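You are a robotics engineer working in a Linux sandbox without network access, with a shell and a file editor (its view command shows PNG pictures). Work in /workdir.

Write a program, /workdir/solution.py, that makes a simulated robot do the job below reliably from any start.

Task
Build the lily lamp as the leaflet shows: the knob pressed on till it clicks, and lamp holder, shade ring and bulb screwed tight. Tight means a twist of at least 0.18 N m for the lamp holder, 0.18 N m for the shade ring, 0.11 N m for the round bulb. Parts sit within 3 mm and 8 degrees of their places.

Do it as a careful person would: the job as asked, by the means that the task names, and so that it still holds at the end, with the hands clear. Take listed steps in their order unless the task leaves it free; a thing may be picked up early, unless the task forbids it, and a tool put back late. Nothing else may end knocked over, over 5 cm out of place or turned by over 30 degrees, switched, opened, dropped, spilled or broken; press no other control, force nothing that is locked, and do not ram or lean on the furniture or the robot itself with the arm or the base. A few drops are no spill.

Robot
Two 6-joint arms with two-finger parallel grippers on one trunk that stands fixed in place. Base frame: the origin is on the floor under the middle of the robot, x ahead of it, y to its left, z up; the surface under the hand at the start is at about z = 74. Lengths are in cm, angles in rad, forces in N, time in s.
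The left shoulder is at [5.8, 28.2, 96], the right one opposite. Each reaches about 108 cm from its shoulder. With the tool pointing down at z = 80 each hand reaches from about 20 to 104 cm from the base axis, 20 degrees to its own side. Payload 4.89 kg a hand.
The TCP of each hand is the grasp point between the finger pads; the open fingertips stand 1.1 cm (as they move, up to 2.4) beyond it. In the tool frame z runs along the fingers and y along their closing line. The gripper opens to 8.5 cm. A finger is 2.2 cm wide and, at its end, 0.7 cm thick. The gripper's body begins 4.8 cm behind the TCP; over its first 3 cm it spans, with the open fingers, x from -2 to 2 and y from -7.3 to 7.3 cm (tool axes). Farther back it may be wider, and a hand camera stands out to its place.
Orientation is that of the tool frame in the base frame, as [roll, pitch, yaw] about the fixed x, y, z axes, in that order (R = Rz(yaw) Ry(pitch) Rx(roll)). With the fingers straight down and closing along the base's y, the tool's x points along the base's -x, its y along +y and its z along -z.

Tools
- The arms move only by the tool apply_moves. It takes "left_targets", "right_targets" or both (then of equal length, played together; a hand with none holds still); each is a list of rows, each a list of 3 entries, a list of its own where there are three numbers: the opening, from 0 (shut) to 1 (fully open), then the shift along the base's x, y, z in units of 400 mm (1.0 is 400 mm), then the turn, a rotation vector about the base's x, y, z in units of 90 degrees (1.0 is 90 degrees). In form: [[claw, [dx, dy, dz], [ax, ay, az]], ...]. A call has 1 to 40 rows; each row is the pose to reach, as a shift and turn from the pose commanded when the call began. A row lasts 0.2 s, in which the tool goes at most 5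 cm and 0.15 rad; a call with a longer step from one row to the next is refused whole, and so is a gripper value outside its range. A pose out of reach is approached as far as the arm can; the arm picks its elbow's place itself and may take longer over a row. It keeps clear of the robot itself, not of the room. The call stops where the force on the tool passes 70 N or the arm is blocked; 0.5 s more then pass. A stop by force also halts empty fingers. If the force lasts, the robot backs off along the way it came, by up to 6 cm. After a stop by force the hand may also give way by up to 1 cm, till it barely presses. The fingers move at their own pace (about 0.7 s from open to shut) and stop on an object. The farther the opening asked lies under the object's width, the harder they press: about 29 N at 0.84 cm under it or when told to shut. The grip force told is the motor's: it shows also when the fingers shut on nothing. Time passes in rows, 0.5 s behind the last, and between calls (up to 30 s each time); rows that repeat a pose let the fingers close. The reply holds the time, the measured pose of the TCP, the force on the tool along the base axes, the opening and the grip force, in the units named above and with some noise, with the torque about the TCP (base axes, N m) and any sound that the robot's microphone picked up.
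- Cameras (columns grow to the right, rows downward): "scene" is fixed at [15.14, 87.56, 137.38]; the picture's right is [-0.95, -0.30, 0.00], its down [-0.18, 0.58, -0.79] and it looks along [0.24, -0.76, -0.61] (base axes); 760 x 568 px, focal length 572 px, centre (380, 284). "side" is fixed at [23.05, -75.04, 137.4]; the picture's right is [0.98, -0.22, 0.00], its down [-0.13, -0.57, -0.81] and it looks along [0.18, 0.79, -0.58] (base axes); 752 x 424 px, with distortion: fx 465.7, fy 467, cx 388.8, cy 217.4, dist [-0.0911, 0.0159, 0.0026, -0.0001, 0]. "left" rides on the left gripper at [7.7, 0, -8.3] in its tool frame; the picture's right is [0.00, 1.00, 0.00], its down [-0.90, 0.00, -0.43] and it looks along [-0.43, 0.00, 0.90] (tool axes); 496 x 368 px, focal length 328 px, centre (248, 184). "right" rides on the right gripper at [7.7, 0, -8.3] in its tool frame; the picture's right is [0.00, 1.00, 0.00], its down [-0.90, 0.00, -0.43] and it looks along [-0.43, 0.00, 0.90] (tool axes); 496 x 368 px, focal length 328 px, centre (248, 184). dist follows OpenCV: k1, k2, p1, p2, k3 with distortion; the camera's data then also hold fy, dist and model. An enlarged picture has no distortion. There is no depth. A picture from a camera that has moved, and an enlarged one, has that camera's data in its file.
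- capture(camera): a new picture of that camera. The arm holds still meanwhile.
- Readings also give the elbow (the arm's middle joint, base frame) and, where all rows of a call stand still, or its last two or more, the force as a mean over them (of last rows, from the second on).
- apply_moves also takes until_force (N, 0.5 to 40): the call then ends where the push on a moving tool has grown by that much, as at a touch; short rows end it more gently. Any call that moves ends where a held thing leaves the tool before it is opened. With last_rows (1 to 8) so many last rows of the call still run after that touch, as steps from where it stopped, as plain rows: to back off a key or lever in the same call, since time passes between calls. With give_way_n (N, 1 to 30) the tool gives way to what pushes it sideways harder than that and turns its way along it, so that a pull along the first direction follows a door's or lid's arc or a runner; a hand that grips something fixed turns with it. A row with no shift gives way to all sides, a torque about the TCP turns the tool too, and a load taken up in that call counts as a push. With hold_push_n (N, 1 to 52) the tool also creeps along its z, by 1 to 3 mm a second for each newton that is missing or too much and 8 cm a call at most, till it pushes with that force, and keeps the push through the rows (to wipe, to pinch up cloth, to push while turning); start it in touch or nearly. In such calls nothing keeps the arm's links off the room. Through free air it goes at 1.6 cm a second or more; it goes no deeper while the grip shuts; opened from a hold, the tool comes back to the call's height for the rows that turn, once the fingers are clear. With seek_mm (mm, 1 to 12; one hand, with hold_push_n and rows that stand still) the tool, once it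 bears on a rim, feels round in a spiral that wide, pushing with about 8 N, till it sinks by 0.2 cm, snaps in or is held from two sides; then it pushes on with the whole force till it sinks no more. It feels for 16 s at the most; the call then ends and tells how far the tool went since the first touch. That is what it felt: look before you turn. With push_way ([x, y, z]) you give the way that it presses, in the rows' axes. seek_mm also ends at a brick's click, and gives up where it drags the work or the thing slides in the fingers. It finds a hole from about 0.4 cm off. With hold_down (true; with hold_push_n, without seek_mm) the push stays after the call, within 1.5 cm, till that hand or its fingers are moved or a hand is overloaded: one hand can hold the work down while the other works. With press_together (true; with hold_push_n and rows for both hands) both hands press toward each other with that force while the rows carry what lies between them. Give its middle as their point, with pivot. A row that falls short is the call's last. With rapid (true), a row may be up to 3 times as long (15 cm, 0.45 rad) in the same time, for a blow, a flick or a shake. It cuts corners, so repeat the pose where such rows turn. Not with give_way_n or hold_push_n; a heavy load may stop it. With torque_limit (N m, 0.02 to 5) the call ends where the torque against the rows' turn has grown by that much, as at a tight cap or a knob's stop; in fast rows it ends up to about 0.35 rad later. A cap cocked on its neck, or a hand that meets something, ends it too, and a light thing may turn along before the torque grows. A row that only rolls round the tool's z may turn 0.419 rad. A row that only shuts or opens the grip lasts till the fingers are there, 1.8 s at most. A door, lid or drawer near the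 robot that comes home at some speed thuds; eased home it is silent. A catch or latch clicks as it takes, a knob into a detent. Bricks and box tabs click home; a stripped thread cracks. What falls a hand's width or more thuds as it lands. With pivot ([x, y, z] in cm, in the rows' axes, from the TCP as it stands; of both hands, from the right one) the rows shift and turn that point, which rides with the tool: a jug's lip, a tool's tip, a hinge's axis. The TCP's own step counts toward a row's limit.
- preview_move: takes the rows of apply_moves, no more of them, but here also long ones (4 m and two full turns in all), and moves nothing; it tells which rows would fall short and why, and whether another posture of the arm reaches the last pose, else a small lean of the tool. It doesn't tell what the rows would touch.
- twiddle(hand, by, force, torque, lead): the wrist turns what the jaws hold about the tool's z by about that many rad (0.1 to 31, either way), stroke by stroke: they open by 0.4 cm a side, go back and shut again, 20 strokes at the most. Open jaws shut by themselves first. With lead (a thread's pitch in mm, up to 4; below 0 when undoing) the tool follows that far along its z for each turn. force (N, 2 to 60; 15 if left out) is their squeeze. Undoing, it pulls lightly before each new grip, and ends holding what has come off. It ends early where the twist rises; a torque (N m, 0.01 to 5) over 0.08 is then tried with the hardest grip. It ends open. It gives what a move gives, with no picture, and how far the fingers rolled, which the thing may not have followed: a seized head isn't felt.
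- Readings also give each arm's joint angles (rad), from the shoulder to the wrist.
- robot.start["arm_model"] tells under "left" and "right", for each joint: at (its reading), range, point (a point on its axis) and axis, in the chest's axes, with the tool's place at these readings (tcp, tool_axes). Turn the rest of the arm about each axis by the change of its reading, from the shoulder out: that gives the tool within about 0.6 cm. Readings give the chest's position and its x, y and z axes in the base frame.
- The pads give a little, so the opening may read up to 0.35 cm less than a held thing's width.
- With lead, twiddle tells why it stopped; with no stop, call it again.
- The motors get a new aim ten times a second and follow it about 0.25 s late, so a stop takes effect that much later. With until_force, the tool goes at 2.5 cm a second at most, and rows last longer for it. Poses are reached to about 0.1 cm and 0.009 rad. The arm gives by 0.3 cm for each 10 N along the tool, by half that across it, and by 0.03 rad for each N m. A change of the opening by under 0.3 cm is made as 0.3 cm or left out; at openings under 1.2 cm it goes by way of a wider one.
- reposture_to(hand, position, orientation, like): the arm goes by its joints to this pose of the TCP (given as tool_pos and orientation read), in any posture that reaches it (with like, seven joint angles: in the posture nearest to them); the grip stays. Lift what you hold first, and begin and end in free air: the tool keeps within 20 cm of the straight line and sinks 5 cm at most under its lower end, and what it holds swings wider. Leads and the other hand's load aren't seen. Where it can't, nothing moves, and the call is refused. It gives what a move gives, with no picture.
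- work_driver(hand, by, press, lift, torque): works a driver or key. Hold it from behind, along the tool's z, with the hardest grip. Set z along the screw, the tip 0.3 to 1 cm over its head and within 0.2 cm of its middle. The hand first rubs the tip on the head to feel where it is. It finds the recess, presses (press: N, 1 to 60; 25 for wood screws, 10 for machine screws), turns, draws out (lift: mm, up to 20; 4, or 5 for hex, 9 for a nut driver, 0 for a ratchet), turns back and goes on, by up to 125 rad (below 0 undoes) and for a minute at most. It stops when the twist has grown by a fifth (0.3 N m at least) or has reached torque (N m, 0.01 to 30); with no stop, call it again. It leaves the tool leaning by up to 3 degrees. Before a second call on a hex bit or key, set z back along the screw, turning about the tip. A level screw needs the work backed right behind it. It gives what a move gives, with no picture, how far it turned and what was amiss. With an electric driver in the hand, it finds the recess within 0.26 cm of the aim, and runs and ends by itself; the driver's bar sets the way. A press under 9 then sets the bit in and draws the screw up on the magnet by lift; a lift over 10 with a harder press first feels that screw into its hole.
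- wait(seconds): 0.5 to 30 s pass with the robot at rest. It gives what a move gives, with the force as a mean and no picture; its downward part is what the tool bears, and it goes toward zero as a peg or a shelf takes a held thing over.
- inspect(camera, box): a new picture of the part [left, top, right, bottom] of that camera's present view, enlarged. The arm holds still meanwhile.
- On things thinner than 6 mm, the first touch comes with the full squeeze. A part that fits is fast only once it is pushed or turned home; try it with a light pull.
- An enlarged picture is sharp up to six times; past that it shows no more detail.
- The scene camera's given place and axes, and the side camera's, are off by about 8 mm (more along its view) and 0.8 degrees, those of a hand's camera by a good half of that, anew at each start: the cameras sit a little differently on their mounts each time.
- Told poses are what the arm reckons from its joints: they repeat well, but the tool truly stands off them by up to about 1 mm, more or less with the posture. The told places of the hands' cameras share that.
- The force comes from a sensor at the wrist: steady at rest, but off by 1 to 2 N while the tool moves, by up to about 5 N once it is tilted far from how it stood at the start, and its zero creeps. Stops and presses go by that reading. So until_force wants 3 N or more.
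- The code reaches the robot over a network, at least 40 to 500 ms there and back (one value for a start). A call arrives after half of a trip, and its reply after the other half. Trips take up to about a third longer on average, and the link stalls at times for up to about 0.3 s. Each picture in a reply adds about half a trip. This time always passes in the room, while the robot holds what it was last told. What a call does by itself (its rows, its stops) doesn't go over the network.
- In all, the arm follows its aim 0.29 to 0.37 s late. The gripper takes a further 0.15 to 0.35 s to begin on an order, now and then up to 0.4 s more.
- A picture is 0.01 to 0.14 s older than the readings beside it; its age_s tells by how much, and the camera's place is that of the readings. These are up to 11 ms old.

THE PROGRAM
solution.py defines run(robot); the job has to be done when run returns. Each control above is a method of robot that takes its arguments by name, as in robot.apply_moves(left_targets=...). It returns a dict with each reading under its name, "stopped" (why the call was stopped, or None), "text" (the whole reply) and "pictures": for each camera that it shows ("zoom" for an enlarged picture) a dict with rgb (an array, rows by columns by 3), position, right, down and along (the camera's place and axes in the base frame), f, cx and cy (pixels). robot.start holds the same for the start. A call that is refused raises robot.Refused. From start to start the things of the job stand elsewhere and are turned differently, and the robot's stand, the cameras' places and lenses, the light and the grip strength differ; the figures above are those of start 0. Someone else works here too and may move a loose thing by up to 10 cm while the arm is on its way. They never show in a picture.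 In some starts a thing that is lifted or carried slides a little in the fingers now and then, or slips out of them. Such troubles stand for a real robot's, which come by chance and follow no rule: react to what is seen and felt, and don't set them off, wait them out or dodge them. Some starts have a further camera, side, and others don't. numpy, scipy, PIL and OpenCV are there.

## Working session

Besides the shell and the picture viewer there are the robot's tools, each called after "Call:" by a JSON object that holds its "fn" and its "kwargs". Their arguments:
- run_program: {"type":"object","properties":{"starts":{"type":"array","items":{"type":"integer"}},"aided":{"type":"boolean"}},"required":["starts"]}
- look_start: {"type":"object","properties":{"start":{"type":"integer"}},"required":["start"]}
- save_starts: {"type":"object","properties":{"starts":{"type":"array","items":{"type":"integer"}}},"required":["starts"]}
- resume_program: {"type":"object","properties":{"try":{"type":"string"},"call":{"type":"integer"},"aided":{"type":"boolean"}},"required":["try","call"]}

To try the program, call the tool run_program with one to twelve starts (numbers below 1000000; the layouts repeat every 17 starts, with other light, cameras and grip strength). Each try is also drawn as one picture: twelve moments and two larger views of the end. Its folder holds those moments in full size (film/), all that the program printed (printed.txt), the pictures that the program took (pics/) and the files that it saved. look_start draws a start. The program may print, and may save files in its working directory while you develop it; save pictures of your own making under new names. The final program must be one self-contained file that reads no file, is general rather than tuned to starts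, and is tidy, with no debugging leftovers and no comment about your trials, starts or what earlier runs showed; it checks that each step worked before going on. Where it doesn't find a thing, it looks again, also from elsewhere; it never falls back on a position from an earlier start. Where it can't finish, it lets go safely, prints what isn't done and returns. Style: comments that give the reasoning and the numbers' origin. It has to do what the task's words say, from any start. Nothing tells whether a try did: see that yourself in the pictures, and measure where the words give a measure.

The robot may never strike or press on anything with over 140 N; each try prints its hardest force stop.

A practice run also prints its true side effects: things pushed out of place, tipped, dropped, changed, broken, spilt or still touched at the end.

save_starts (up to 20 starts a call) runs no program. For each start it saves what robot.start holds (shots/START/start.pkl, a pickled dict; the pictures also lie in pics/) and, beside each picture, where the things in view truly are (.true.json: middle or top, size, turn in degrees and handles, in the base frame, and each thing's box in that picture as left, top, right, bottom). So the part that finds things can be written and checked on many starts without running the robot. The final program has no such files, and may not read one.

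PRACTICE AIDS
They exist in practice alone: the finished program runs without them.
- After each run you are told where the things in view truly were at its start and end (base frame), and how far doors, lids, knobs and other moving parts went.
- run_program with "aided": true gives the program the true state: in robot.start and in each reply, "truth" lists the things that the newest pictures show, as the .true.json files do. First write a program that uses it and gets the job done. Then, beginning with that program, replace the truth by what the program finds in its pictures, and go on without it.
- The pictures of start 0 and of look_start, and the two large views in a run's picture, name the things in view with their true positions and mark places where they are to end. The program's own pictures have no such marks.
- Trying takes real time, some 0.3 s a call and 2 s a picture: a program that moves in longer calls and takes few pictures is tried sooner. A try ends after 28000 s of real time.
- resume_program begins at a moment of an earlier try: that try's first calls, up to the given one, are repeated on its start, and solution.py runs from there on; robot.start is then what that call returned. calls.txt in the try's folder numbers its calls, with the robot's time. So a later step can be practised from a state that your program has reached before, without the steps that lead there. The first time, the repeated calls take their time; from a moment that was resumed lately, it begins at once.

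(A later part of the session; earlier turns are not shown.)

View /workdir/v/a.png

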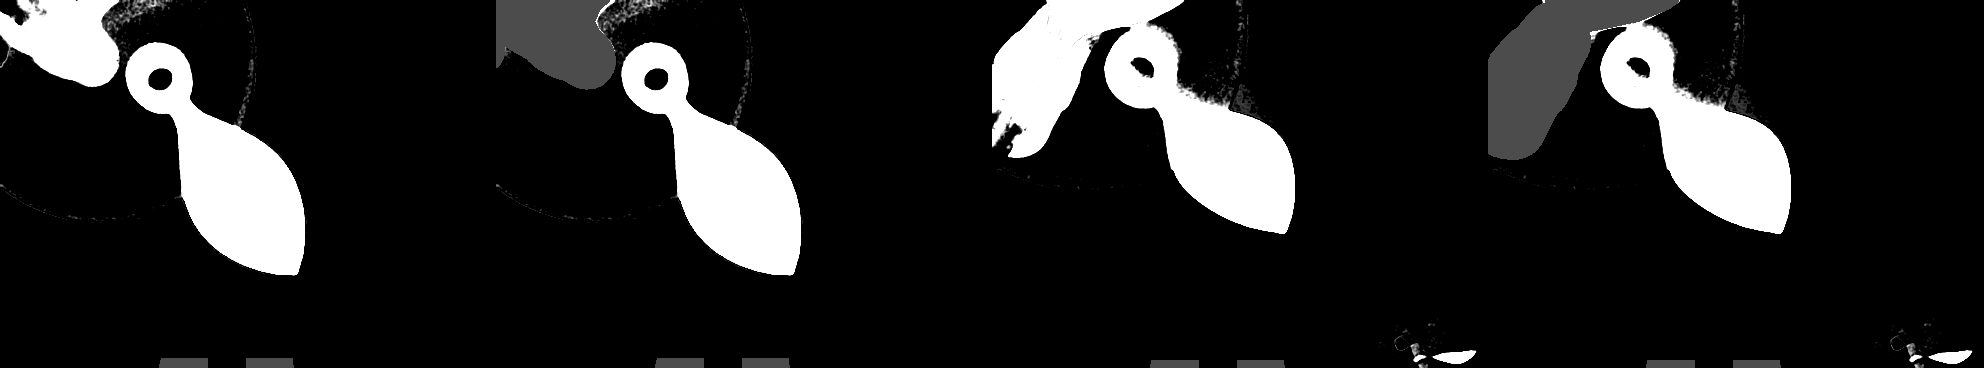

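```bash
cd /workdir; ls; ls dev dev/src; wc -l dev/src/*; cat dev/mk.py
```

```text
dev
pics
runs
shots
solution.py
start0
v
dev:
base0.py
cal0.py
debug.py
drag.py
dry.py
e1.py
e2.py
e3.py
e4.py
e4h.py
e5.py
e6.py
e7.py
ed.py
fit.pkl
fit2.pkl
fit3_calyx.pkl
fit3_large.pkl
fit3_leaf.pkl
fit3_medium.pkl
fit3_small.pkl
kin0.py
last_ex.py
leafdrag.py
leaflet.py
lib.py
mk.py
mont.py
mounts.pkl
moved.py
off.py
partfit.py
partfit2.py
partfit3.py
rv.py
shapefit.py
shapes0.py
showdata.py
slips.py
src
src_ctx4
src_ctx5
src_ctx6
src_ctx7
src_ctx8
summ.py
t22.py
t30.py
t31.py
t32.py
t33.py
t34.py
t35.py
t36.py
t40.py
t41.py
t42.py
t43.py
t44.py
t45.py
t46.py
t47.py
t50.py
t51.py
t52.py
t53.py
t54.py
t55.py
t56.py
t57.py
t_measure.py
vis.py
x1.py
x1h.py
x2.py
x40.py
x_drop.py
x_knob.py
x_seek.py
x_stop5.py
x_stopn.py
yaws.py

dev/src:
00_head.py
10_shapes.py
12_parts.py
15_hand.py
20_arm.py
30_edges.py
40_find.py
45_lamp.py
50_plan.py
55_load.py
60_bench.py
70_build.py
   110 dev/src/00_head.py
    86 dev/src/10_shapes.py
   111 dev/src/12_parts.py
    43 dev/src/15_hand.py
   224 dev/src/20_arm.py
   216 dev/src/30_edges.py
   242 dev/src/40_find.py
    82 dev/src/45_lamp.py
   226 dev/src/50_plan.py
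    50 dev/src/55_load.py
   345 dev/src/60_bench.py
   449 dev/src/70_build.py
  2184 total
# python dev/mk.py [final | RUN CALL [extra.py]]  -> solution.py
import sys,glob,pickle
s=''.join(open(f).read() for f in sorted(glob.glob('/workdir/dev/src/*.py')))
a=sys.argv[1:]
if a[:1]!=['final']:
    s+=open('/workdir/dev/debug.py').read()
    if len(a)>=2:
        d=pickle.load(open(f'/workdir/runs/{a[0]}/dbg.pkl','rb'))['states'][int(a[1])]
        s+='\nRESUME=(%r,%d)\n'%(pickle.dumps(d),int(a[1]))
    for f in a:
        if f.endswith('.py'): s+=open(f).read()
open('/workdir/solution.py','w').write(s); compile(s,'s','exec')
```

```bash
cd /workdir; cat dev/src/00_head.py dev/src/10_shapes.py dev/src/12_parts.py dev/src/15_hand.py
```

```text
"""Builds the lily lamp of the leaflet with two arms and their hand cameras.

Every part has a measured shape model. The hand cameras find the parts by fitting
these models to the edges in their pictures; a planner then picks a hand and a grip
that can both take a part and bring it home without touching anything else. What the
hand holds is measured again before it goes onto the lamp, and each step is checked
by feel and in a picture before the next begins.

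Lengths are in cm, angles in rad, forces in N. A pose is a 4 x 4 matrix.
"""
import contextlib
import functools
import itertools

import cv2
import numpy as np
from scipy.spatial import cKDTree
from scipy.spatial.transform import Rotation

UP = np.array([0.0, 0.0, 1.0])
DEG = np.pi / 180
TURN = 2 * np.pi


class Setback(Exception):
    """A step went wrong in a way that a new look and a new try may mend."""


class OutOfReach(Setback):
    """An arm can't get to a pose; it has touched nothing."""


# Pictures that show nothing of what they should can leave a fit without data; numpy then raises a ValueError.
MISHAPS = Setback, ValueError


# --------------------------------------------------------------------------- poses

def rot(vector):
    """Rotation matrix of a rotation vector."""
    return cv2.Rodrigues(np.asarray(vector, float))[0]


def rotvec(matrix):
    return Rotation.from_matrix(matrix[:3, :3]).as_rotvec()


def pose(place=(0, 0, 0), axes=None):
    T = np.eye(4)
    T[:3, 3] = place
    if axes is not None:
        T[:3, :3] = axes
    return T


def shift(x=0.0, y=0.0, z=0.0):
    return pose((x, y, z))


def spin(x=0.0, y=0.0, z=0.0):
    return pose(axes=rot((x, y, z)))


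def inverse(T):
    return pose(-T[:3, :3].T @ T[:3, 3], T[:3, :3].T)


def carry(T, points):
    """Points given in the frame T, told in the frame that T itself is given in."""
    return np.asarray(points, float) @ T[:3, :3].T + T[:3, 3]


def norm(v):
    return np.linalg.norm(v, axis=-1)


def unit(v):
    return v / np.maximum(norm(v), 1e-9)[..., None]


def wrap(angle, period=TURN):
    return (angle + period / 2) % period - period / 2


def between(a, b):
    """The shortest rotation vector that takes direction a to direction b."""
    axis = np.cross(a, b)
    return unit(axis) * np.arctan2(norm(axis), a @ b)


def tilt_of(T):
    return np.arccos(np.clip(T[2, 2], -1, 1))


def yaw_of(T):
    """The turn about the upright that is left when the tilt is taken out."""
    return np.arctan2(T[1, 0] - T[0, 1], T[0, 0] + T[1, 1])


def upright(place, yaw=0.0):
    return pose(place, rot((0, 0, yaw)))


def raised(T, height):
    return shift(z=max(0.0, height - T[2, 3])) @ T


# The tool with its fingers straight down and closing along y; its camera is towards -x.
FINGERS_DOWN = spin(y=np.pi)


# -------------------------------------------------------------------------- shapes

class Shape:
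    """A mesh of four-cornered faces, made of grids of points (rows x columns x 3)."""

    def __init__(self, grids):
        points, faces = [], []
        for grid in grids:
            index = sum(map(len, points)) + np.arange(grid.shape[0] * grid.shape[1]).reshape(grid.shape[:2])
            faces.append(np.stack([index[:-1, :-1], index[:-1, 1:], index[1:, 1:], index[1:, :-1]], -1).reshape(-1, 4))
            points.append(grid.reshape(-1, 3))
        self.points, merged = np.unique(np.round(np.vstack(points), 5) + 0.0, axis=0, return_inverse=True)
        self.faces = merged.ravel()[np.vstack(faces)]
        self.corners = self.points[self.faces]
        self.normals = unit(np.cross(self.corners[:, 2] - self.corners[:, 0], self.corners[:, 3] - self.corners[:, 1]))
        self.triangles = np.vstack([self.corners[:, :3], self.corners[:, [0, 2, 3]]])
        self.middle = (self.points.min(0) + self.points.max(0)) / 2
        self.radius = norm(self.points - self.middle).max()
        sides = {}
        for number, face in enumerate(self.faces):
            for a, b in zip(face, np.roll(face, 1)):
                if a != b:
                    sides.setdefault((min(a, b), max(a, b)), []).append(number)
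        self.edges = np.array(list(sides))
        self.beside = np.array([(faces[0], faces[-1]) for faces in sides.values()])
        bend = (self.normals[self.beside[:, 0]] * self.normals[self.beside[:, 1]]).sum(1)
        # Free rims and creases of over 35 degrees show from any side; other edges only as outline.
        self.sharp = (self.beside[:, 0] == self.beside[:, 1]) | (bend < np.cos(35 * DEG))
        self.clouds = {}

    def cloud(self, spacing):
        """Points all over the surface, about so far apart."""
        if spacing not in self.clouds:
            patches = []
            for a, b, c, d in self.corners:
                u, v = (np.linspace(0, 1, int(length / spacing * 1.4) + 2)
                        for length in (max(norm(b - a), norm(c - d)), max(norm(d - a), norm(c - b))))
                near, far = a + u[:, None] * (b - a), d + u[:, None] * (c - d)
                patches.append((near + v[:, None, None] * (far - near)).reshape(-1, 3))
            points = np.vstack(patches)
            self.clouds[spacing] = points[np.unique(np.round(points / spacing), axis=0, return_index=True)[1]]
        return self.clouds[spacing]

    def lines(self, eye, spacing):
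        """Points, with their directions, on the edges that an eye at this place may see."""
        facing = ((self.corners[:, 0] - eye) * self.normals).sum(1) > 0
        edges = self.edges[self.sharp | (facing[self.beside[:, 0]] != facing[self.beside[:, 1]])]
        start, way = self.points[edges[:, 0]], self.points[edges[:, 1]] - self.points[edges[:, 0]]
        ends = np.cumsum(norm(way))
        at = np.arange(spacing / 2, ends[-1], spacing)
        which = np.searchsorted(ends, at)
        share = 1 - (ends[which] - at) / norm(way)[which]
        return start[which] + share[:, None] * way[which], unit(way[which])


def turned(profile, place=(0, 0, 0), sides=32):
    """The grid of a body of revolution with this profile of (radius, height)."""
    radius, height = np.array(profile, float).T[:, :, None]
    angle = np.linspace(0, TURN, sides + 1)
    return np.stack([radius * np.cos(angle), radius * np.sin(angle), height + 0 * angle], -1) + place


def tube(radius, height, bore, mouth):
    """The grid of a hub or sleeve, whose bore is chamfered out to mouth at both ends."""
    cut = mouth - bore
    return turned([(mouth, 0), (radius, 0), (radius, height), (mouth, height),
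                   (bore, height - cut), (bore, cut), (mouth, 0)])


def petals(count, rows):
    """Grids of petals; a row is the distance from the axis, the half width there, and
    the heights of the rim and of the midrib."""
    reach, width, rim, rib = np.array(rows, float).T[:, :, None]
    across = np.linspace(-1, 1, 5)
    grid = np.stack([reach + 0 * across, width * across, rib + (rim - rib) * across ** 2], -1)
    return [carry(spin(z=TURN * i / count), grid) for i in range(count)]


def block(low, high):
    """The grids of a box."""
    (x0, y0, z0), (x1, y1, z1) = low, high
    ring = [(x0, y0), (x1, y0), (x1, y1), (x0, y1), (x0, y0)]
    return [np.array([[(x, y, z) for x, y in ring] for z in (z0, z1)], float)] + [
        np.array([[(x, y, z) for x in (x0, x1)] for y in (y0, y1)], float) for z in (z0, z1)]


# --------------------------------------------------------------------------- parts

class Kind:
    """What is known of a kind of part. Its frame has the origin in the middle of its
    underside, z along its axis and x along a petal."""

    def __init__(self, name, grids, paints, period=0.0, reversible=False, painted=(0, np.inf),
                 tilts=(0, 18, 36, 144, 162, 180), lying=0):
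        self.name, self.shape = name, Shape(grids)
        self.paints, self.painted = paints, painted     # its materials, and between which heights
        self.tilts = np.array(tilts) * DEG              # how it can rest, the usual way first
        self.lying = lying * DEG        # its tilt when it lies on flat ground, if it can
        self.period = period            # the turn after which it looks the same; 0 if it is round
        self.reversible = reversible    # whether it looks the same either way up
        self.height = grids[0][..., 2].max()            # of its body or hub
        self.turned_over = shift(z=self.height) @ spin(x=np.pi)

    def coloured(self, spacing):
        """Points all over the surface that has the part's own colour."""
        cloud = self.shape.cloud(round(spacing, 2))
        return cloud[(cloud[:, 2] >= self.painted[0]) & (cloud[:, 2] <= self.painted[1])]


class Thing:
    """A part and where it is. A threaded part is on the lamp, but not yet as it should be."""

    def __init__(self, kind, T, threaded=False):
        self.kind, self.pose, self.threaded = kind, T, threaded

    @property
    def middle(self):
        return carry(self.pose, self.kind.shape.middle)

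    @property
    def model(self):
        return self.kind.shape, self.pose

    def cloud(self, spacing=0.3):
        return carry(self.pose, self.kind.shape.cloud(spacing))

    def swivelled(self, turn):
        """The same part, turned about its middle by a rotation vector."""
        return Thing(self.kind, pose(self.middle, rot(turn)) @ pose(-self.middle) @ self.pose)

    def upended(self):
        return Thing(self.kind, self.pose @ self.kind.turned_over)


# All sizes were fitted to close pictures of the parts, to about 0.2 mm for the round bodies.
FOOT_RADIUS, FOOT_TOP, ROD_RADIUS, ROD_TOP = 6.38, 2.2, 0.485, 14.97
SHAFT, SHAFT_LENGTH = np.array([3.4, -2.6, FOOT_TOP]), 1.0
GLOBE_HEIGHT, GLOBE_RADIUS = 4.61, 2.055
WHORL_HUB = tube(2.05, 1.17, 1.40, 1.50)

FOOT = Kind("lamp foot", [
    turned([(0, 0), (6.28, 0), (FOOT_RADIUS, 0.1)]
           + [(6.03 + 0.35 * np.cos(a), FOOT_TOP - 0.35 + 0.35 * np.sin(a)) for a in np.linspace(0, np.pi / 2, 5)]
           + [(0, FOOT_TOP)], sides=64),
    turned([(ROD_RADIUS, FOOT_TOP), (ROD_RADIUS, ROD_TOP - 0.1), (0.41, ROD_TOP), (0, ROD_TOP)], sides=16),
    turned([(0.265, 0), (0.265, SHAFT_LENGTH - 0.04), (0.25, SHAFT_LENGTH), (0, SHAFT_LENGTH)], SHAFT, 16)],
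    ["olive"], TURN, painted=(0, FOOT_TOP), tilts=[0])
KNOB = Kind("knob", [turned([(0, 1), (0.28, 1), (0.28, 0.1), (0.4, 0), (1.0, 0), (1.11, 0.1), (1.11, 1.02),
                             (1.055, 1.04), (1.045, 1.495), (1.005, 1.59), (0, 1.59)])],
            ["brass"], tilts=(0, 18, 36, 90, 162, 180), lying=90)
SLEEVE = Kind("sleeve", [tube(1.09, 2.78, 0.533, 0.634)], ["dark green"],
              reversible=True, tilts=(0, 25, 65, 90), lying=90)
LEAF = Kind("leaf", [tube(1.185, 1.16, 0.52, 0.633)] + petals(1, [
    (1.08, 0.42, 0.26, 0.54), (1.57, 0.39, 0.47, 0.70), (2.06, 0.57, 0.68, 0.86), (2.71, 1.04, 0.99, 1.06),
    (3.53, 1.61, 1.38, 1.32), (4.51, 2.08, 1.85, 1.62), (5.57, 2.26, 2.26, 1.90), (6.64, 2.06, 2.48, 2.09),
    (7.62, 1.58, 2.50, 2.17), (8.35, 1.03, 2.43, 2.17), (8.92, 0.47, 2.32, 2.15), (9.25, 0.03, 2.23, 2.23)]),
    ["green", "dark green"], TURN)
CALYX = Kind("calyx", [tube(1.29, 1.16, 0.53, 0.635)] + petals(5, [
    (1.19, 0.41, 0.12, 0.32), (1.44, 0.39, 0.15, 0.34), (1.69, 0.48, 0.19, 0.37), (2.03, 0.70, 0.24, 0.39),
    (2.45, 0.96, 0.30, 0.42), (2.95, 1.19, 0.38, 0.45), (3.49, 1.26, 0.44, 0.49), (4.04, 1.15, 0.49, 0.55),
    (4.54, 0.89, 0.52, 0.57), (4.92, 0.59, 0.55, 0.57), (5.21, 0.26, 0.56, 0.57), (5.38, 0.03, 0.57, 0.57)]),
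    ["green", "dark green"], TURN / 5)
HOLDER = Kind("lamp holder", [turned([(0, 1), (0.45, 1), (0.45, 0.12), (0.57, 0), (2.09, 0), (2.09, 0.58),
                                      (1.36, 0.58), (1.36, 4.84), (1.30, 4.92), (0.82, 4.92), (0.72, 4.8),
                                      (0.72, 3.5), (0, 3.5)])], ["black"], tilts=(0, 18, 80, 100, 180), lying=100)
LARGE = Kind("large whorl", [WHORL_HUB] + petals(6, [
    (1.95, 0.56, 0.21, 0.31), (2.44, 0.52, 0.26, 0.31), (2.94, 0.73, 0.34, 0.34), (3.60, 1.35, 0.52, 0.39),
    (4.43, 2.21, 0.84, 0.52), (5.42, 2.93, 1.32, 0.76), (6.49, 3.20, 1.85, 1.16), (7.56, 2.99, 2.33, 1.70),
    (8.55, 2.40, 2.77, 2.25), (9.30, 1.65, 3.11, 2.75), (9.88, 0.78, 3.40, 3.25), (10.21, 0.03, 3.60, 3.60)]),
    ["deep pink"], TURN / 6)
MEDIUM = Kind("medium whorl", [WHORL_HUB] + petals(6, [
    (1.95, 0.59, 0.25, 0.24), (2.35, 0.54, 0.25, 0.25), (2.75, 0.65, 0.29, 0.26), (3.29, 1.08, 0.41, 0.31),
    (3.96, 1.74, 0.68, 0.41), (4.76, 2.39, 1.14, 0.63), (5.63, 2.78, 1.75, 1.02), (6.50, 2.75, 2.39, 1.60),
    (7.30, 2.30, 3.01, 2.36), (7.90, 1.65, 3.53, 3.11), (8.37, 0.83, 3.96, 3.80), (8.64, 0.03, 4.25, 4.25)]),
    ["pale pink"], TURN / 6)
SMALL = Kind("small whorl", [WHORL_HUB] + petals(6, [
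    (1.95, 0.59, 0.30, 0.23), (2.26, 0.54, 0.28, 0.24), (2.57, 0.59, 0.29, 0.25), (2.98, 0.79, 0.35, 0.28),
    (3.49, 1.24, 0.49, 0.33), (4.11, 1.77, 0.79, 0.45), (4.78, 2.20, 1.33, 0.70), (5.45, 2.43, 2.08, 1.20),
    (6.06, 2.23, 2.89, 1.99), (6.52, 1.70, 3.58, 2.87), (6.88, 0.94, 4.17, 3.72), (7.09, 0.03, 4.55, 4.55)]),
    ["white"], TURN / 6)
WHORLS = LARGE, MEDIUM, SMALL
RING = Kind("shade ring", [tube(2.08, 1.185, 1.417, 1.52)], ["black"], reversible=True, tilts=(0, 18, 36, 90), lying=90)
BULB = Kind("bulb", [turned([(0, 0), (0.39, 0), (0.67, 0.32), (0.67, 1.59), (0.91, 1.6), (0.965, 2.39), (1.353, 2.96)]
                            + [(GLOBE_RADIUS * np.cos(a), GLOBE_HEIGHT + GLOBE_RADIUS * np.sin(a))
                               for a in np.linspace(-0.5, np.pi / 2, 10)])],
            ["cream"], painted=(1.6, np.inf), tilts=(71, 0, 57, 85), lying=71)

# The wooden board under the parts, with two pegs and a stand for the bulb. Its frame has
# the origin in the middle of its top. The heights were found by touch.
TABLE_LEVEL, BOARD_LEVEL = 74.0, 74.9
BOARD_HALF = np.array([17.5, 43.0])
BOARD = Shape(block((*-BOARD_HALF, TABLE_LEVEL - BOARD_LEVEL), (*BOARD_HALF, 0)))
STAND = Kind("bulb stand", [tube(1.6, 1.5, 0.75, 0.76)], ["wood"])
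PEG = Kind("peg", [turned([(0.45, 0), (0.45, 1.5), (0, 1.5)], sides=12)], ["wood"])
STAND_PLACE = shift(-12.5, -25)
FIXTURES = [(STAND, STAND_PLACE), (PEG, shift(-13.5, 28.5)), (PEG, shift(-13.5, 40.5))]

# --------------------------------------------------------------------- the gripper

def tip_reach(gap):
    """How far the fingertips stand beyond the TCP; found by touching the board at these gaps."""
    return float(np.interp(gap, [0, 2.2, 3.2, 4.2, 5.5, 8.5], [2.40, 2.42, 2.33, 2.21, 2.0, 1.1]))


def finger_boxes(gap):
    """Boxes (low corner, high corner) round the fingers in the tool's frame, measured in
    pictures of one hand taken by the other: pad, its backing, the joint and the links."""
    y, tip = gap / 2, tip_reach(gap)
    one = [((-1.1, y, tip - 3.75), (1.1, y + 0.66, tip)),
           ((-0.75, y + 0.6, tip - 3.8), (0.75, y + 1.32, tip - 0.65)),
           ((-1.4, y, tip - 5.5), (1.4, y + 2.9, tip - 3.75)),
           ((-1.9, 0.4 * y + 0.6, -5.5), (1.9, 0.7 * y + 4.2, tip - 5.4))]
    return one + [((x0, -y1, z0), (x1, -y0, z1)) for (x0, y0, z0), (x1, y1, z1) in one]


def body_boxes(gap):
    wide = 5.9 + 0.165 * gap
    return [((-2, -wide, -10.1), (2, wide, -4.8)),          # body
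            ((-3.75, -3.75, -17), (3.75, 3.75, -10.1)),     # its round end
            ((-4.5, -4.5, -29), (4.5, 4.5, -17)),           # wrist
            ((-5.7, -1.5, -12), (-3.5, 1.5, -8.3)),         # connector
            ((3.5, -1.3, -12.5), (7, 1.3, -9)),             # camera's stalk
            ((6.6, -1.3, -11.3), (10, 1.3, -7.9))]          # camera


@functools.lru_cache(maxsize=64)
def hand_shape(gap, whole=False):
    """The fingers, or the whole hand, as a screen for a camera; a millimetre too large,
    so that their own edges aren't taken for those of a part."""
    return Shape([grid for low, high in finger_boxes(gap) + body_boxes(gap) * whole
                  for grid in block(np.subtract(low, 0.1), np.add(high, 0.1))])


@functools.lru_cache(maxsize=64)
def hand_boxes(gap):
    """The middles and half sizes of boxes round the whole hand; the first four are the fingertips."""
    fingers = finger_boxes(gap)
    boxes = np.array(fingers[:2] + fingers[4:6] + fingers[2:4] + fingers[6:] + body_boxes(gap), np.float32)
    return boxes.mean(1), (boxes[:, 1] - boxes[:, 0]) / 2
```

```bash
cd /workdir; cat dev/src/20_arm.py dev/src/30_edges.py
```

```text
# ---------------------------------------------------------------------------- arms

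# Link lengths and joint ranges, as robot.start["arm_model"] gives them for the right arm;
# the left arm is its mirror image. The ranges are cut short by a margin, and to where
# preview_move finds the elbow clear of the trunk and the hand clear of the forearm.
ARM_BASE = np.array([6.0, -42.0, 96.0])
UPPER_ARM, FOREARM, SIDE_STEP, WRIST_STEP, HAND_LENGTH = 42.5, 39.2, 13.4, 10.0, 24.2
JOINT_LOW = np.array([-2.8, -0.72, 0.3, -1.05, 0.55, -2.97])
JOINT_HIGH = np.array([2.8, 1.85, 2.70, 4.65, 2.5, 2.97])
# Where the tool waits while the other arm works, and the first two joints there.
PARKING, PARKED_JOINTS = np.array([42.0, -58.0, 112.0]), (-0.765, -0.29)
# Balls round these points of the tool and round the wrist's joints keep the hand as far
# from the axis of an upper arm as preview_move wants it.
HAND_POINTS, HAND_BALL = np.array([(0, 0, 0), (0, 0, -12), (6, 0, -9.5)]), 15.0
FARTHEST_ACROSS = 33.0      # farther to the other side, such a ball meets the other hand

FULL_GAP = 8.5
ROW_STEP, ROW_TURN, ROW_ROLL = 4.5, 0.14, 0.40   # a tenth under what a row may do
MAX_ROWS = 40


def upper_arm(q1, q2):
    """The two ends of the right upper arm's axis."""
    out, across = np.array([np.cos(q1), np.sin(q1), 0]), np.array([-np.sin(q1), np.cos(q1), 0])
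    return ARM_BASE + SIDE_STEP * across + np.outer((0, UPPER_ARM), np.sin(q2) * out + np.cos(q2) * UP)


def distance_to_line(points, a, b):
    share = np.clip((points - a) @ (b - a) / norm(b - a) ** 2, 0, 1)
    return norm(points - a - share[:, None] * (b - a)).min()


class Arm:
    """One arm: its readings, its inverse kinematics and its moves."""

    def __init__(self, link, side):
        self.link, self.side = link, side
        self.sign = 1.0 if side == "right" else -1.0
        self.mirror = np.array([1.0, self.sign, 1.0])
        self.base = ARM_BASE * self.mirror
        self.opening = 0.0 if self.read("grasp_force") > 5 else min(self.gap, FULL_GAP)

    def read(self, name):
        return np.array(self.link.readings[f"{self.side}_{name}"])

    @property
    def pose(self):
        return pose(self.read("tool_pos"), Rotation.from_euler("xyz", self.read("orientation")).as_matrix())

    @property
    def gap(self):
        return float(self.read("finger_gap"))

    @property
    def roll(self):
        """The last joint, counted positive about the tool's z."""
        return self.sign * self.read("joint angles")[6]

    def solve(self, T):
        """Joint angles (elbow up) for a tool pose, and the places of the wrist's middle,
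        of the joint before it and of the forearm's end; None where the arm is too short."""
        x, y, z = T[:3, :3].T * self.mirror
        wrist = T[:3, 3] * self.mirror - HAND_LENGTH * z - ARM_BASE
        radius = np.hypot(wrist[0], wrist[1])
        if radius <= SIDE_STEP:
            return None
        q1 = np.arctan2(wrist[1], wrist[0]) - np.arcsin(SIDE_STEP / radius)
        out, across = np.array([np.cos(q1), np.sin(q1), 0]), np.array([-np.sin(q1), np.cos(q1), 0])
        q5 = np.arccos(np.clip(z @ across, -1, 1))
        step = unit((z @ out) * UP - z[2] * out)
        knuckle = wrist - WRIST_STEP * step
        a, b = knuckle @ out, knuckle[2]
        bend = (a * a + b * b - UPPER_ARM ** 2 - FOREARM ** 2) / (2 * UPPER_ARM * FOREARM)
        if abs(bend) >= 1:
            return None
        q3 = np.arccos(bend)
        q2 = np.arctan2(a, b) - np.arctan2(FOREARM * np.sin(q3), UPPER_ARM + FOREARM * bend)
        q4 = (q2 + q3 + np.pi / 2 - np.arctan2(step @ out, step[2]) + 1.3) % TURN - 1.3
        q6 = np.arctan2(step @ y, -step @ x)
        places = (np.array([wrist, knuckle, knuckle - SIDE_STEP * across]) + ARM_BASE) * self.mirror
        return np.array([q1, q2, q3, q4, q5, q6]), places

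    def reaches(self, T):
        """Whether the joints allow T, with the hand clear of its own upper arm and of the waiting arm."""
        found = self.solve(T)
        if found is None or np.any((found[0] < JOINT_LOW) | (found[0] > JOINT_HIGH)):
            return False
        hand = np.vstack([carry(T, HAND_POINTS), found[1][:2]]) * self.mirror
        arms = upper_arm(*found[0][:2]), upper_arm(*PARKED_JOINTS) * [1, -1, 1]
        return hand[:, 1].max() < FARTHEST_ACROSS and all(distance_to_line(hand, *ends) > HAND_BALL for ends in arms)

    def roll_at(self, T):
        found = self.solve(T)
        if found is None:
            raise OutOfReach(f"the {self.side} arm is too short")
        return found[0][5]

    def rolled(self, T, roll):
        """The pose T, turned about the tool's z till the last joint stands at roll."""
        return T @ spin(z=roll - self.roll_at(T))

    # ---- paths: lists of poses, a row apart

    @staticmethod
    def eased(rows):
        """Shares of a way that takes so many rows at full pace; half pace at its ends
        keeps the arm from overshooting."""
        pace = np.ones(int(np.ceil(rows + 1 + 1e-6)))
        pace[[0, -1]] = 0.5
        return np.cumsum(pace) / pace.sum()

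    def line(self, A, B, step=ROW_STEP, turn=ROW_TURN):
        way, twist = B[:3, 3] - A[:3, 3], rotvec(B @ inverse(A))
        return [pose(A[:3, 3] + u * way, rot(u * twist) @ A[:3, :3])
                for u in self.eased(max(norm(way) / step, norm(twist) / turn))]

    def arc(self, A, B):
        """A way from A to B that bends round the arm's base, near which the tool can't go,
        and on which the last joint runs evenly, so never into its stop. None if out of reach."""
        ends = [T[:3, 3] - self.base for T in (A, B)]
        a, b = (np.array([np.hypot(p[0], p[1]), np.arctan2(p[1], p[0]), p[2]]) for p in ends)
        lean = between(A[:3, 2], B[:3, 2])
        if self.solve(A) is None or self.solve(B) is None:
            return None
        first, last = self.roll_at(A), self.roll_at(B)

        def at(u):
            radius, bearing, height = a + u * (b - a)
            T = pose(self.base + [radius * np.cos(bearing), radius * np.sin(bearing), height],
                     rot(u * lean) @ A[:3, :3])
            return self.rolled(T, first + u * (last - first)) if self.solve(T) else None

        coarse = [at(u) for u in np.linspace(0, 1, 9)]
        if any(T is None for T in coarse):
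            return None
        rows = 8.4 * max(max(norm(Q[:3, 3] - P[:3, 3]) / ROW_STEP, norm(rotvec(Q @ inverse(P))) / ROW_TURN)
                         for P, Q in zip(coarse, coarse[1:]))
        path = [at(u) for u in self.eased(rows)]
        return None if any(T is None for T in path) else path

    def climbs(self, T, height):
        """Ways from T up to a height. The first is straight. Far out and close in the arm
        can't do that, so the second rises a little and swings upright to where it moves freely."""
        out, low = (T[:3, 3] - self.base) * [1, 1, 0], shift(z=5) @ T
        easy = pose(self.base * [1, 1, 0] + unit(out) * np.clip(norm(out), 45, 66) + height * UP,
                    rot(between(T[:3, 2], -UP)) @ T[:3, :3])
        swing = self.solve(easy) and self.arc(low, self.rolled(easy, self.roll_at(T)))
        return [(self.line(T, raised(T, height)), [])] + ([(self.line(T, low), swing)] if swing else [])

    # ---- moves

    def play(self, path, **options):
        """Runs a path with the present opening. Tells why it stopped early, or None."""
        claw = float(np.clip(self.opening / FULL_GAP, 0, 1))
        for first in range(0, len(path), MAX_ROWS):
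            here = self.pose
            rows = [[claw, ((T[:3, 3] - here[:3, 3]) / 40).tolist(),
                     (rotvec(T @ inverse(here)) / (np.pi / 2)).tolist()] for T in path[first:first + MAX_ROWS]]
            reply = self.link.call("apply_moves", **{f"{self.side}_targets": rows}, **options)
            if reply["stopped"]:
                return reply["stopped"]
        return None

    def follow(self, path):
        """A move through free air, which has to arrive. Rows count from the commanded pose,
        which a push may have left a centimetre or two off the measured one; a second move mends that."""
        stopped = self.play(path)
        if not stopped and 0.25 < norm(self.pose[:3, 3] - path[-1][:3, 3]) < 2.5:
            stopped = self.play(self.line(self.pose, path[-1]))
        if stopped:
            raise Setback(f"the {self.side} arm didn't get through: {stopped}")
        if norm(self.pose[:3, 3] - path[-1][:3, 3]) > 0.5:
            raise OutOfReach(f"the {self.side} arm fell short")

    def go(self, T, step=ROW_STEP):
        self.follow(self.line(self.pose, T, step))

    def swing(self, T):
        path = self.arc(self.pose, T)
        if path is None:
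            raise OutOfReach(f"the {self.side} arm is too short")
        self.follow(path)

    def feel(self, rise, force, step):
        """Moves straight up or down till the push has grown by force; tells whether it has."""
        return self.play(self.line(self.pose, shift(z=rise) @ self.pose, step), until_force=force) is not None

    def seek(self, force):
        """Feels round on a rim till the held part sinks, then pushes it down with force."""
        self.play([self.pose] * 3, hold_push_n=force, seek_mm=4, push_way=[0, 0, -1])

    def set_fingers(self, opening):
        """A row that only works the grip lasts till the fingers are there."""
        self.opening = opening
        claw = float(np.clip(opening / FULL_GAP, 0, 1))
        self.link.call("apply_moves", **{f"{self.side}_targets": [[claw, [0, 0, 0], [0, 0, 0]]] * 2})

    def twist(self, angle, pace=ROW_ROLL, **options):
        """Rolls the tool about its own z."""
        count = int(np.ceil(abs(angle) / pace))
        axis, claw = self.pose[:3, 2], float(np.clip(self.opening / FULL_GAP, 0, 1))
        rows = [[claw, [0, 0, 0], (axis * angle * (i + 1) / count / (np.pi / 2)).tolist()] for i in range(count)]
        return self.link.call("apply_moves", **{f"{self.side}_targets": rows}, **options)["stopped"]


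class Link:
    """The line to the robot; it keeps the newest readings, which picture replies lack."""

    def __init__(self, robot):
        self.robot = robot
        self.readings = robot.start if "left_tool_pos" in robot.start else robot.wait(seconds=0.5)
        self.clicked = False    # whether a snap has been heard since this was last reset

    def call(self, name, **arguments):
        try:
            reply = getattr(self.robot, name)(**arguments)
        except self.robot.Refused as refusal:
            raise Setback(f"{name} was refused: {refusal}") from refusal
        if "left_tool_pos" in reply:
            self.readings = reply
        self.clicked |= "snap" in str(reply.get("heard"))
        return reply


# ------------------------------------------------------------------------ pictures

# The hand camera's place and axes (right, down, along) in the tool's frame, as the task gives them.
NOMINAL_MOUNT = pose((7.69, 0, -8.3), rot((0, -np.arcsin(0.43), 0)) @ rot((0, 0, np.pi / 2)))
PICTURE_SIZE, PICTURE_FOCAL, SHARPEST_ZOOM = np.array([496, 368]), 328.0, 6

# Mean and spread of each material's tones less the board's, from pictures under many lights.
BOARD_RGB = np.array([170.0, 137.0, 96.0])
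PAINTS = {"wood": ((-0.03, 0.00, 0.00), (0.20, 0.035, 0.03)),
          "table": ((0.05, -0.245, -0.35), (0.25, 0.03, 0.025)),
          "white": ((0.15, -0.195, -0.325), (0.25, 0.03, 0.025)),
          "cream": ((0.12, -0.14, -0.08), (0.25, 0.04, 0.045)),
          "black": ((-1.20, -0.20, -0.30), (0.33, 0.09, 0.11)),
          "olive": ((-0.55, -0.38, 0.06), (0.30, 0.07, 0.12)),
          "dark green": ((-1.25, -0.88, 0.19), (0.40, 0.20, 0.12)),
          "green": ((-0.67, -2.30, 0.46), (0.25, 0.60, 0.12)),
          "deep pink": ((-0.12, 0.84, -0.72), (0.25, 0.14, 0.09)),
          "pale pink": ((0.15, 0.17, -0.47), (0.25, 0.09, 0.05)),
          "brass": ((-0.35, 0.14, 0.72), (0.45, 0.16, 0.20))}
UNSEEN = 0.3    # the likeness given to what a picture can't show: a little less than even


def tones_of(rgb):
    """Brightness and two hues in logarithms, where a colour cast is a mere offset; the 16 keeps
    the grain of dark places down. Shadows change only the brightness, so that counts less."""
    r, g, b = np.moveaxis(np.log(rgb + 16), -1, 0)
    return np.stack([0.25 * (r + 2 * g + b), 1.5 * (r - g), 1.2 * (g - b)], -1).astype(np.float32)


class Camera:
    """How a hand camera sits on its tool, and how it renders colours."""

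    def __init__(self):
        self.mount, self.gains, self.paints = NOMINAL_MOUNT, np.ones(3), dict(PAINTS)


class View:
    """A picture of a hand camera, with the tool's pose and the fingers' gap as it was taken."""

    def __init__(self, camera, picture, tool, gap):
        self.camera, self.tool, self.gap = camera, tool, round(gap, 1)
        self.rgb = cv2.GaussianBlur(np.asarray(picture["rgb"], np.float32), (0, 0), 0.7)
        self.tones = tones_of(self.rgb)
        self.focal, self.centre = picture["f"], np.array([picture["cx"], picture["cy"]]) - 0.5
        self.size = np.array(self.rgb.shape[1::-1])

    @property
    def eye(self):
        return self.tool @ self.camera.mount

    def pixels(self, seen):
        """Picture places of points in the camera's frame."""
        return self.centre + self.focal * seen[..., :2] / np.maximum(seen[..., 2:], 0.1)

    def project(self, points):
        return self.pixels(carry(inverse(self.eye), points))

    def rays(self, pixels):
        flat = (np.asarray(pixels, float) - self.centre) / self.focal
        return unit(np.concatenate([flat, np.ones_like(flat[..., :1])], -1)) @ self.eye[:3, :3].T

    def on_level(self, pixels, height):
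        rays, eye = self.rays(pixels), self.eye[:3, 3]
        return eye + rays * (height - eye[2]) / np.minimum(rays[..., 2:], -0.05)

    def inside(self, pixels, border=3):
        return np.all((pixels > border) & (pixels < self.size - 1 - border), axis=-1)

    def shows(self, points, models):
        """Which points are in the picture, and behind neither the fingers nor these (shape, pose) pairs."""
        to_camera = inverse(self.eye)
        seen = carry(to_camera, points)
        shown = self.inside(self.pixels(seen))
        if shown.any():
            screens = [(hand_shape(self.gap), self.tool), *models]
            shown[shown] = ~hidden(seen[shown], triangles_of(screens, to_camera))
        return shown

    @property
    def grid(self):
        return np.dstack(np.meshgrid(np.arange(self.size[0]), np.arange(self.size[1])))

    def covered(self, models):
        """A mask of the pixels that these (shape, pose) pairs fill."""
        mask = np.zeros(self.size[::-1], np.uint8)
        for shape, T in models:
            corners = carry(inverse(self.eye) @ T, shape.corners)
            for face in self.pixels(corners[corners[..., 2].min(1) > 1]):
                cv2.fillConvexPoly(mask, np.round(face * 4).astype(np.int32), 1, shift=2)
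        return cv2.dilate(mask, np.ones((3, 3))) > 0

    def fingers(self):
        return self.covered([(hand_shape(self.gap), self.tool)])

    def over(self, board, level):
        """For each pixel, the place on a level that it looks at, in the board's frame."""
        return carry(inverse(board), self.on_level(self.grid, level))[..., :2]

    def colours(self):
        return tones_of(self.rgb * self.camera.gains) - tones_of(BOARD_RGB)

    def paint_distances(self):
        """How many spreads each pixel lies from each material. Where red or blue is at the
        sensor's limit, the true colour may have any more of it."""
        colours, full, distances = self.colours(), self.rgb > 240, {}
        for name, (mean, spread) in self.camera.paints.items():
            off = (colours - np.float32(mean)) / np.float32(spread)
            off[full[..., 0] & (off[..., 1] < 0), 1] = 0
            off[full[..., 2] & (off[..., 2] > 0), 2] = 0
            distances[name] = norm(off)
        return distances

    def likeness(self, kind, board):
        """For each pixel, from 0 to 1, how much more it is like this kind of part than like any other
        material. A colour over 4.5 spreads from all is none of them; glare has lost its colour."""
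        distances = dict(self.paint_distances)
        on_board = np.all(np.abs(self.over(board, BOARD_LEVEL)) < BOARD_HALF - 0.3, axis=-1)
        distances["table"] = np.where(on_board, np.inf, distances["table"])
        own = np.min([distances.pop(name) for name in kind.paints], axis=0)
        likeness = np.clip(0.5 + 0.4 * (np.min(list(distances.values()), axis=0).clip(max=4.5) - own), 0, 1)
        likeness[self.rgb[..., 1] > 245] = 0.7
        likeness[self.fingers] = UNSEEN
        return likeness.astype(np.float32)


# ------------------------------------------------------------------- fitting edges

def triangles_of(models, to_camera):
    """The triangles of (shape, pose) pairs in a camera's frame."""
    return np.vstack([carry(to_camera @ T, shape.triangles) for shape, T in models])


def hidden(seen, triangles):
    """Which points lie behind one of the triangles; all in a camera's frame."""
    triangles = triangles[triangles[:, :, 2].min(1) > 0.5]
    rays, flat = seen / seen[:, 2:], triangles[..., :2] / triangles[..., 2:]
    near = np.all((flat.max(1) > rays[:, :2].min(0)) & (flat.min(1) < rays[:, :2].max(0)), axis=1)
    a, b, c = np.moveaxis(triangles[near], 1, 0)
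    volume = (a * np.cross(b, c)).sum(1)
    solid = np.abs(volume) > 1e-7
    # A ray is a mix of a triangle's corners; it hits where all three shares are positive.
    shares = [rays.astype(np.float32) @ (np.cross(p, q)[solid] / volume[solid, None]).T.astype(np.float32)
              for p, q in ((b, c), (c, a), (a, b))]
    hit = np.minimum(np.minimum(shares[0], shares[1]), shares[2]) > 0
    return np.any(hit & ((shares[0] + shares[1] + shares[2]) * (seen[:, 2:] - 0.12) > 1), axis=1)


def visible_lines(view, shape, T, others=()):
    """The edge points of a shape at T that the view shows, past itself, the fingers
    and the other (shape, pose) pairs."""
    points, ways = shape.lines(carry(inverse(T), view.eye[:3, 3]), 0.1 + 0.025 * shape.radius)
    shown = view.shows(carry(T, points), [(shape, T), *others])
    return points[shown], ways[shown]


def seek_edges(view, pixels, normals, reach):
    """Looks across each expected edge, about reach pixels far. Gives the offset of the
    likeliest edge, and its worth from 0 to 1, which sinks with weakness and distance."""
    step = max(0.7, reach / 6)
    offsets = step * np.arange(-int(2.5 * reach / step) - 3, int(2.5 * reach / step) + 4)
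    along = normals[:, ::-1] * [1, -1]
    profile = 0
    for aside in (-1.5, 0, 1.5):
        places = ((pixels + aside * along)[:, None] + offsets[:, None] * normals[:, None]).astype(np.float32)
        profile = profile + cv2.remap(view.tones, places, None, cv2.INTER_LINEAR, borderMode=cv2.BORDER_REPLICATE) / 3
    slope = norm(profile[:, 2:] - profile[:, :-2])
    before, here, after = slope[:, :-2], slope[:, 1:-1], slope[:, 2:]
    vertex = 0.5 * (after - before) / np.maximum(2 * here - before - after, 1e-6)     # of a parabola through the three
    peak = offsets[2:-2] + step * np.clip(vertex, -0.5, 0.5)
    # Grain alone makes slopes up to about 0.025; 0.1 more is a plain edge.
    strength = np.maximum(here - 0.025, 0) * ((here >= before) & (here >= after))
    nearness = np.exp(-0.5 * (peak / reach) ** 2)
    best = (np.arange(len(pixels)), (strength / (strength + 0.2) * nearness).argmax(1))
    return peak[best], (strength / (strength + 0.05) * nearness)[best]


def fit_edges(scene, doubt, reaches):
    """Finds the parameters for which the shapes' edges lie on those in the pictures.

    scene(parameters) lists (view, shape, pose, other things in the way); doubt is how far
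    each parameter may be expected to lie from zero. The search narrows through reaches (cm).
    Gives the parameters and the worth of every edge point in the last round."""
    doubt = np.asarray(doubt, float)
    x, worth = np.zeros(len(doubt)), np.zeros(0)

    def frames(parameters):
        return [inverse(view.eye) @ T for view, _, T, _ in scene(parameters)]

    for reach in reaches:
        sights = [(view, *visible_lines(view, shape, T, others)) for view, shape, T, others in scene(x)]
        for _ in range(3):
            nudged = [frames(x + 1e-4 * direction) for direction in np.eye(len(x))]
            slopes, misses, weights, worths = [], [], [], []
            for i, ((view, points, ways), M) in enumerate(zip(sights, frames(x))):
                if len(points) == 0:
                    continue
                seen = carry(M, points)
                pixels = view.pixels(seen)
                normals = unit(view.pixels(carry(M, points + 0.01 * ways)) - pixels)[:, ::-1] * [1, -1]
                wide = max(1.0, reach * view.focal / max(seen[:, 2].mean(), 1))
                miss, good = seek_edges(view, pixels, normals, wide)
                slopes.append(np.stack([((view.pixels(carry(N[i], points)) - pixels) * normals).sum(1) / 1e-4
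                                        for N in nudged], 1))
                misses.append(miss)
                weights.append(good / wide ** 2)
                worths.append(good)
            if not slopes:
                return x, np.zeros(0)
            J, miss, weight, worth = np.vstack(slopes), *map(np.concatenate, (misses, weights, worths))
            x = x + np.linalg.solve(J.T @ (J * weight[:, None]) + np.diag(doubt ** -2),
                                    J.T @ (weight * miss) - x / doubt ** 2)
    return x, worth
```

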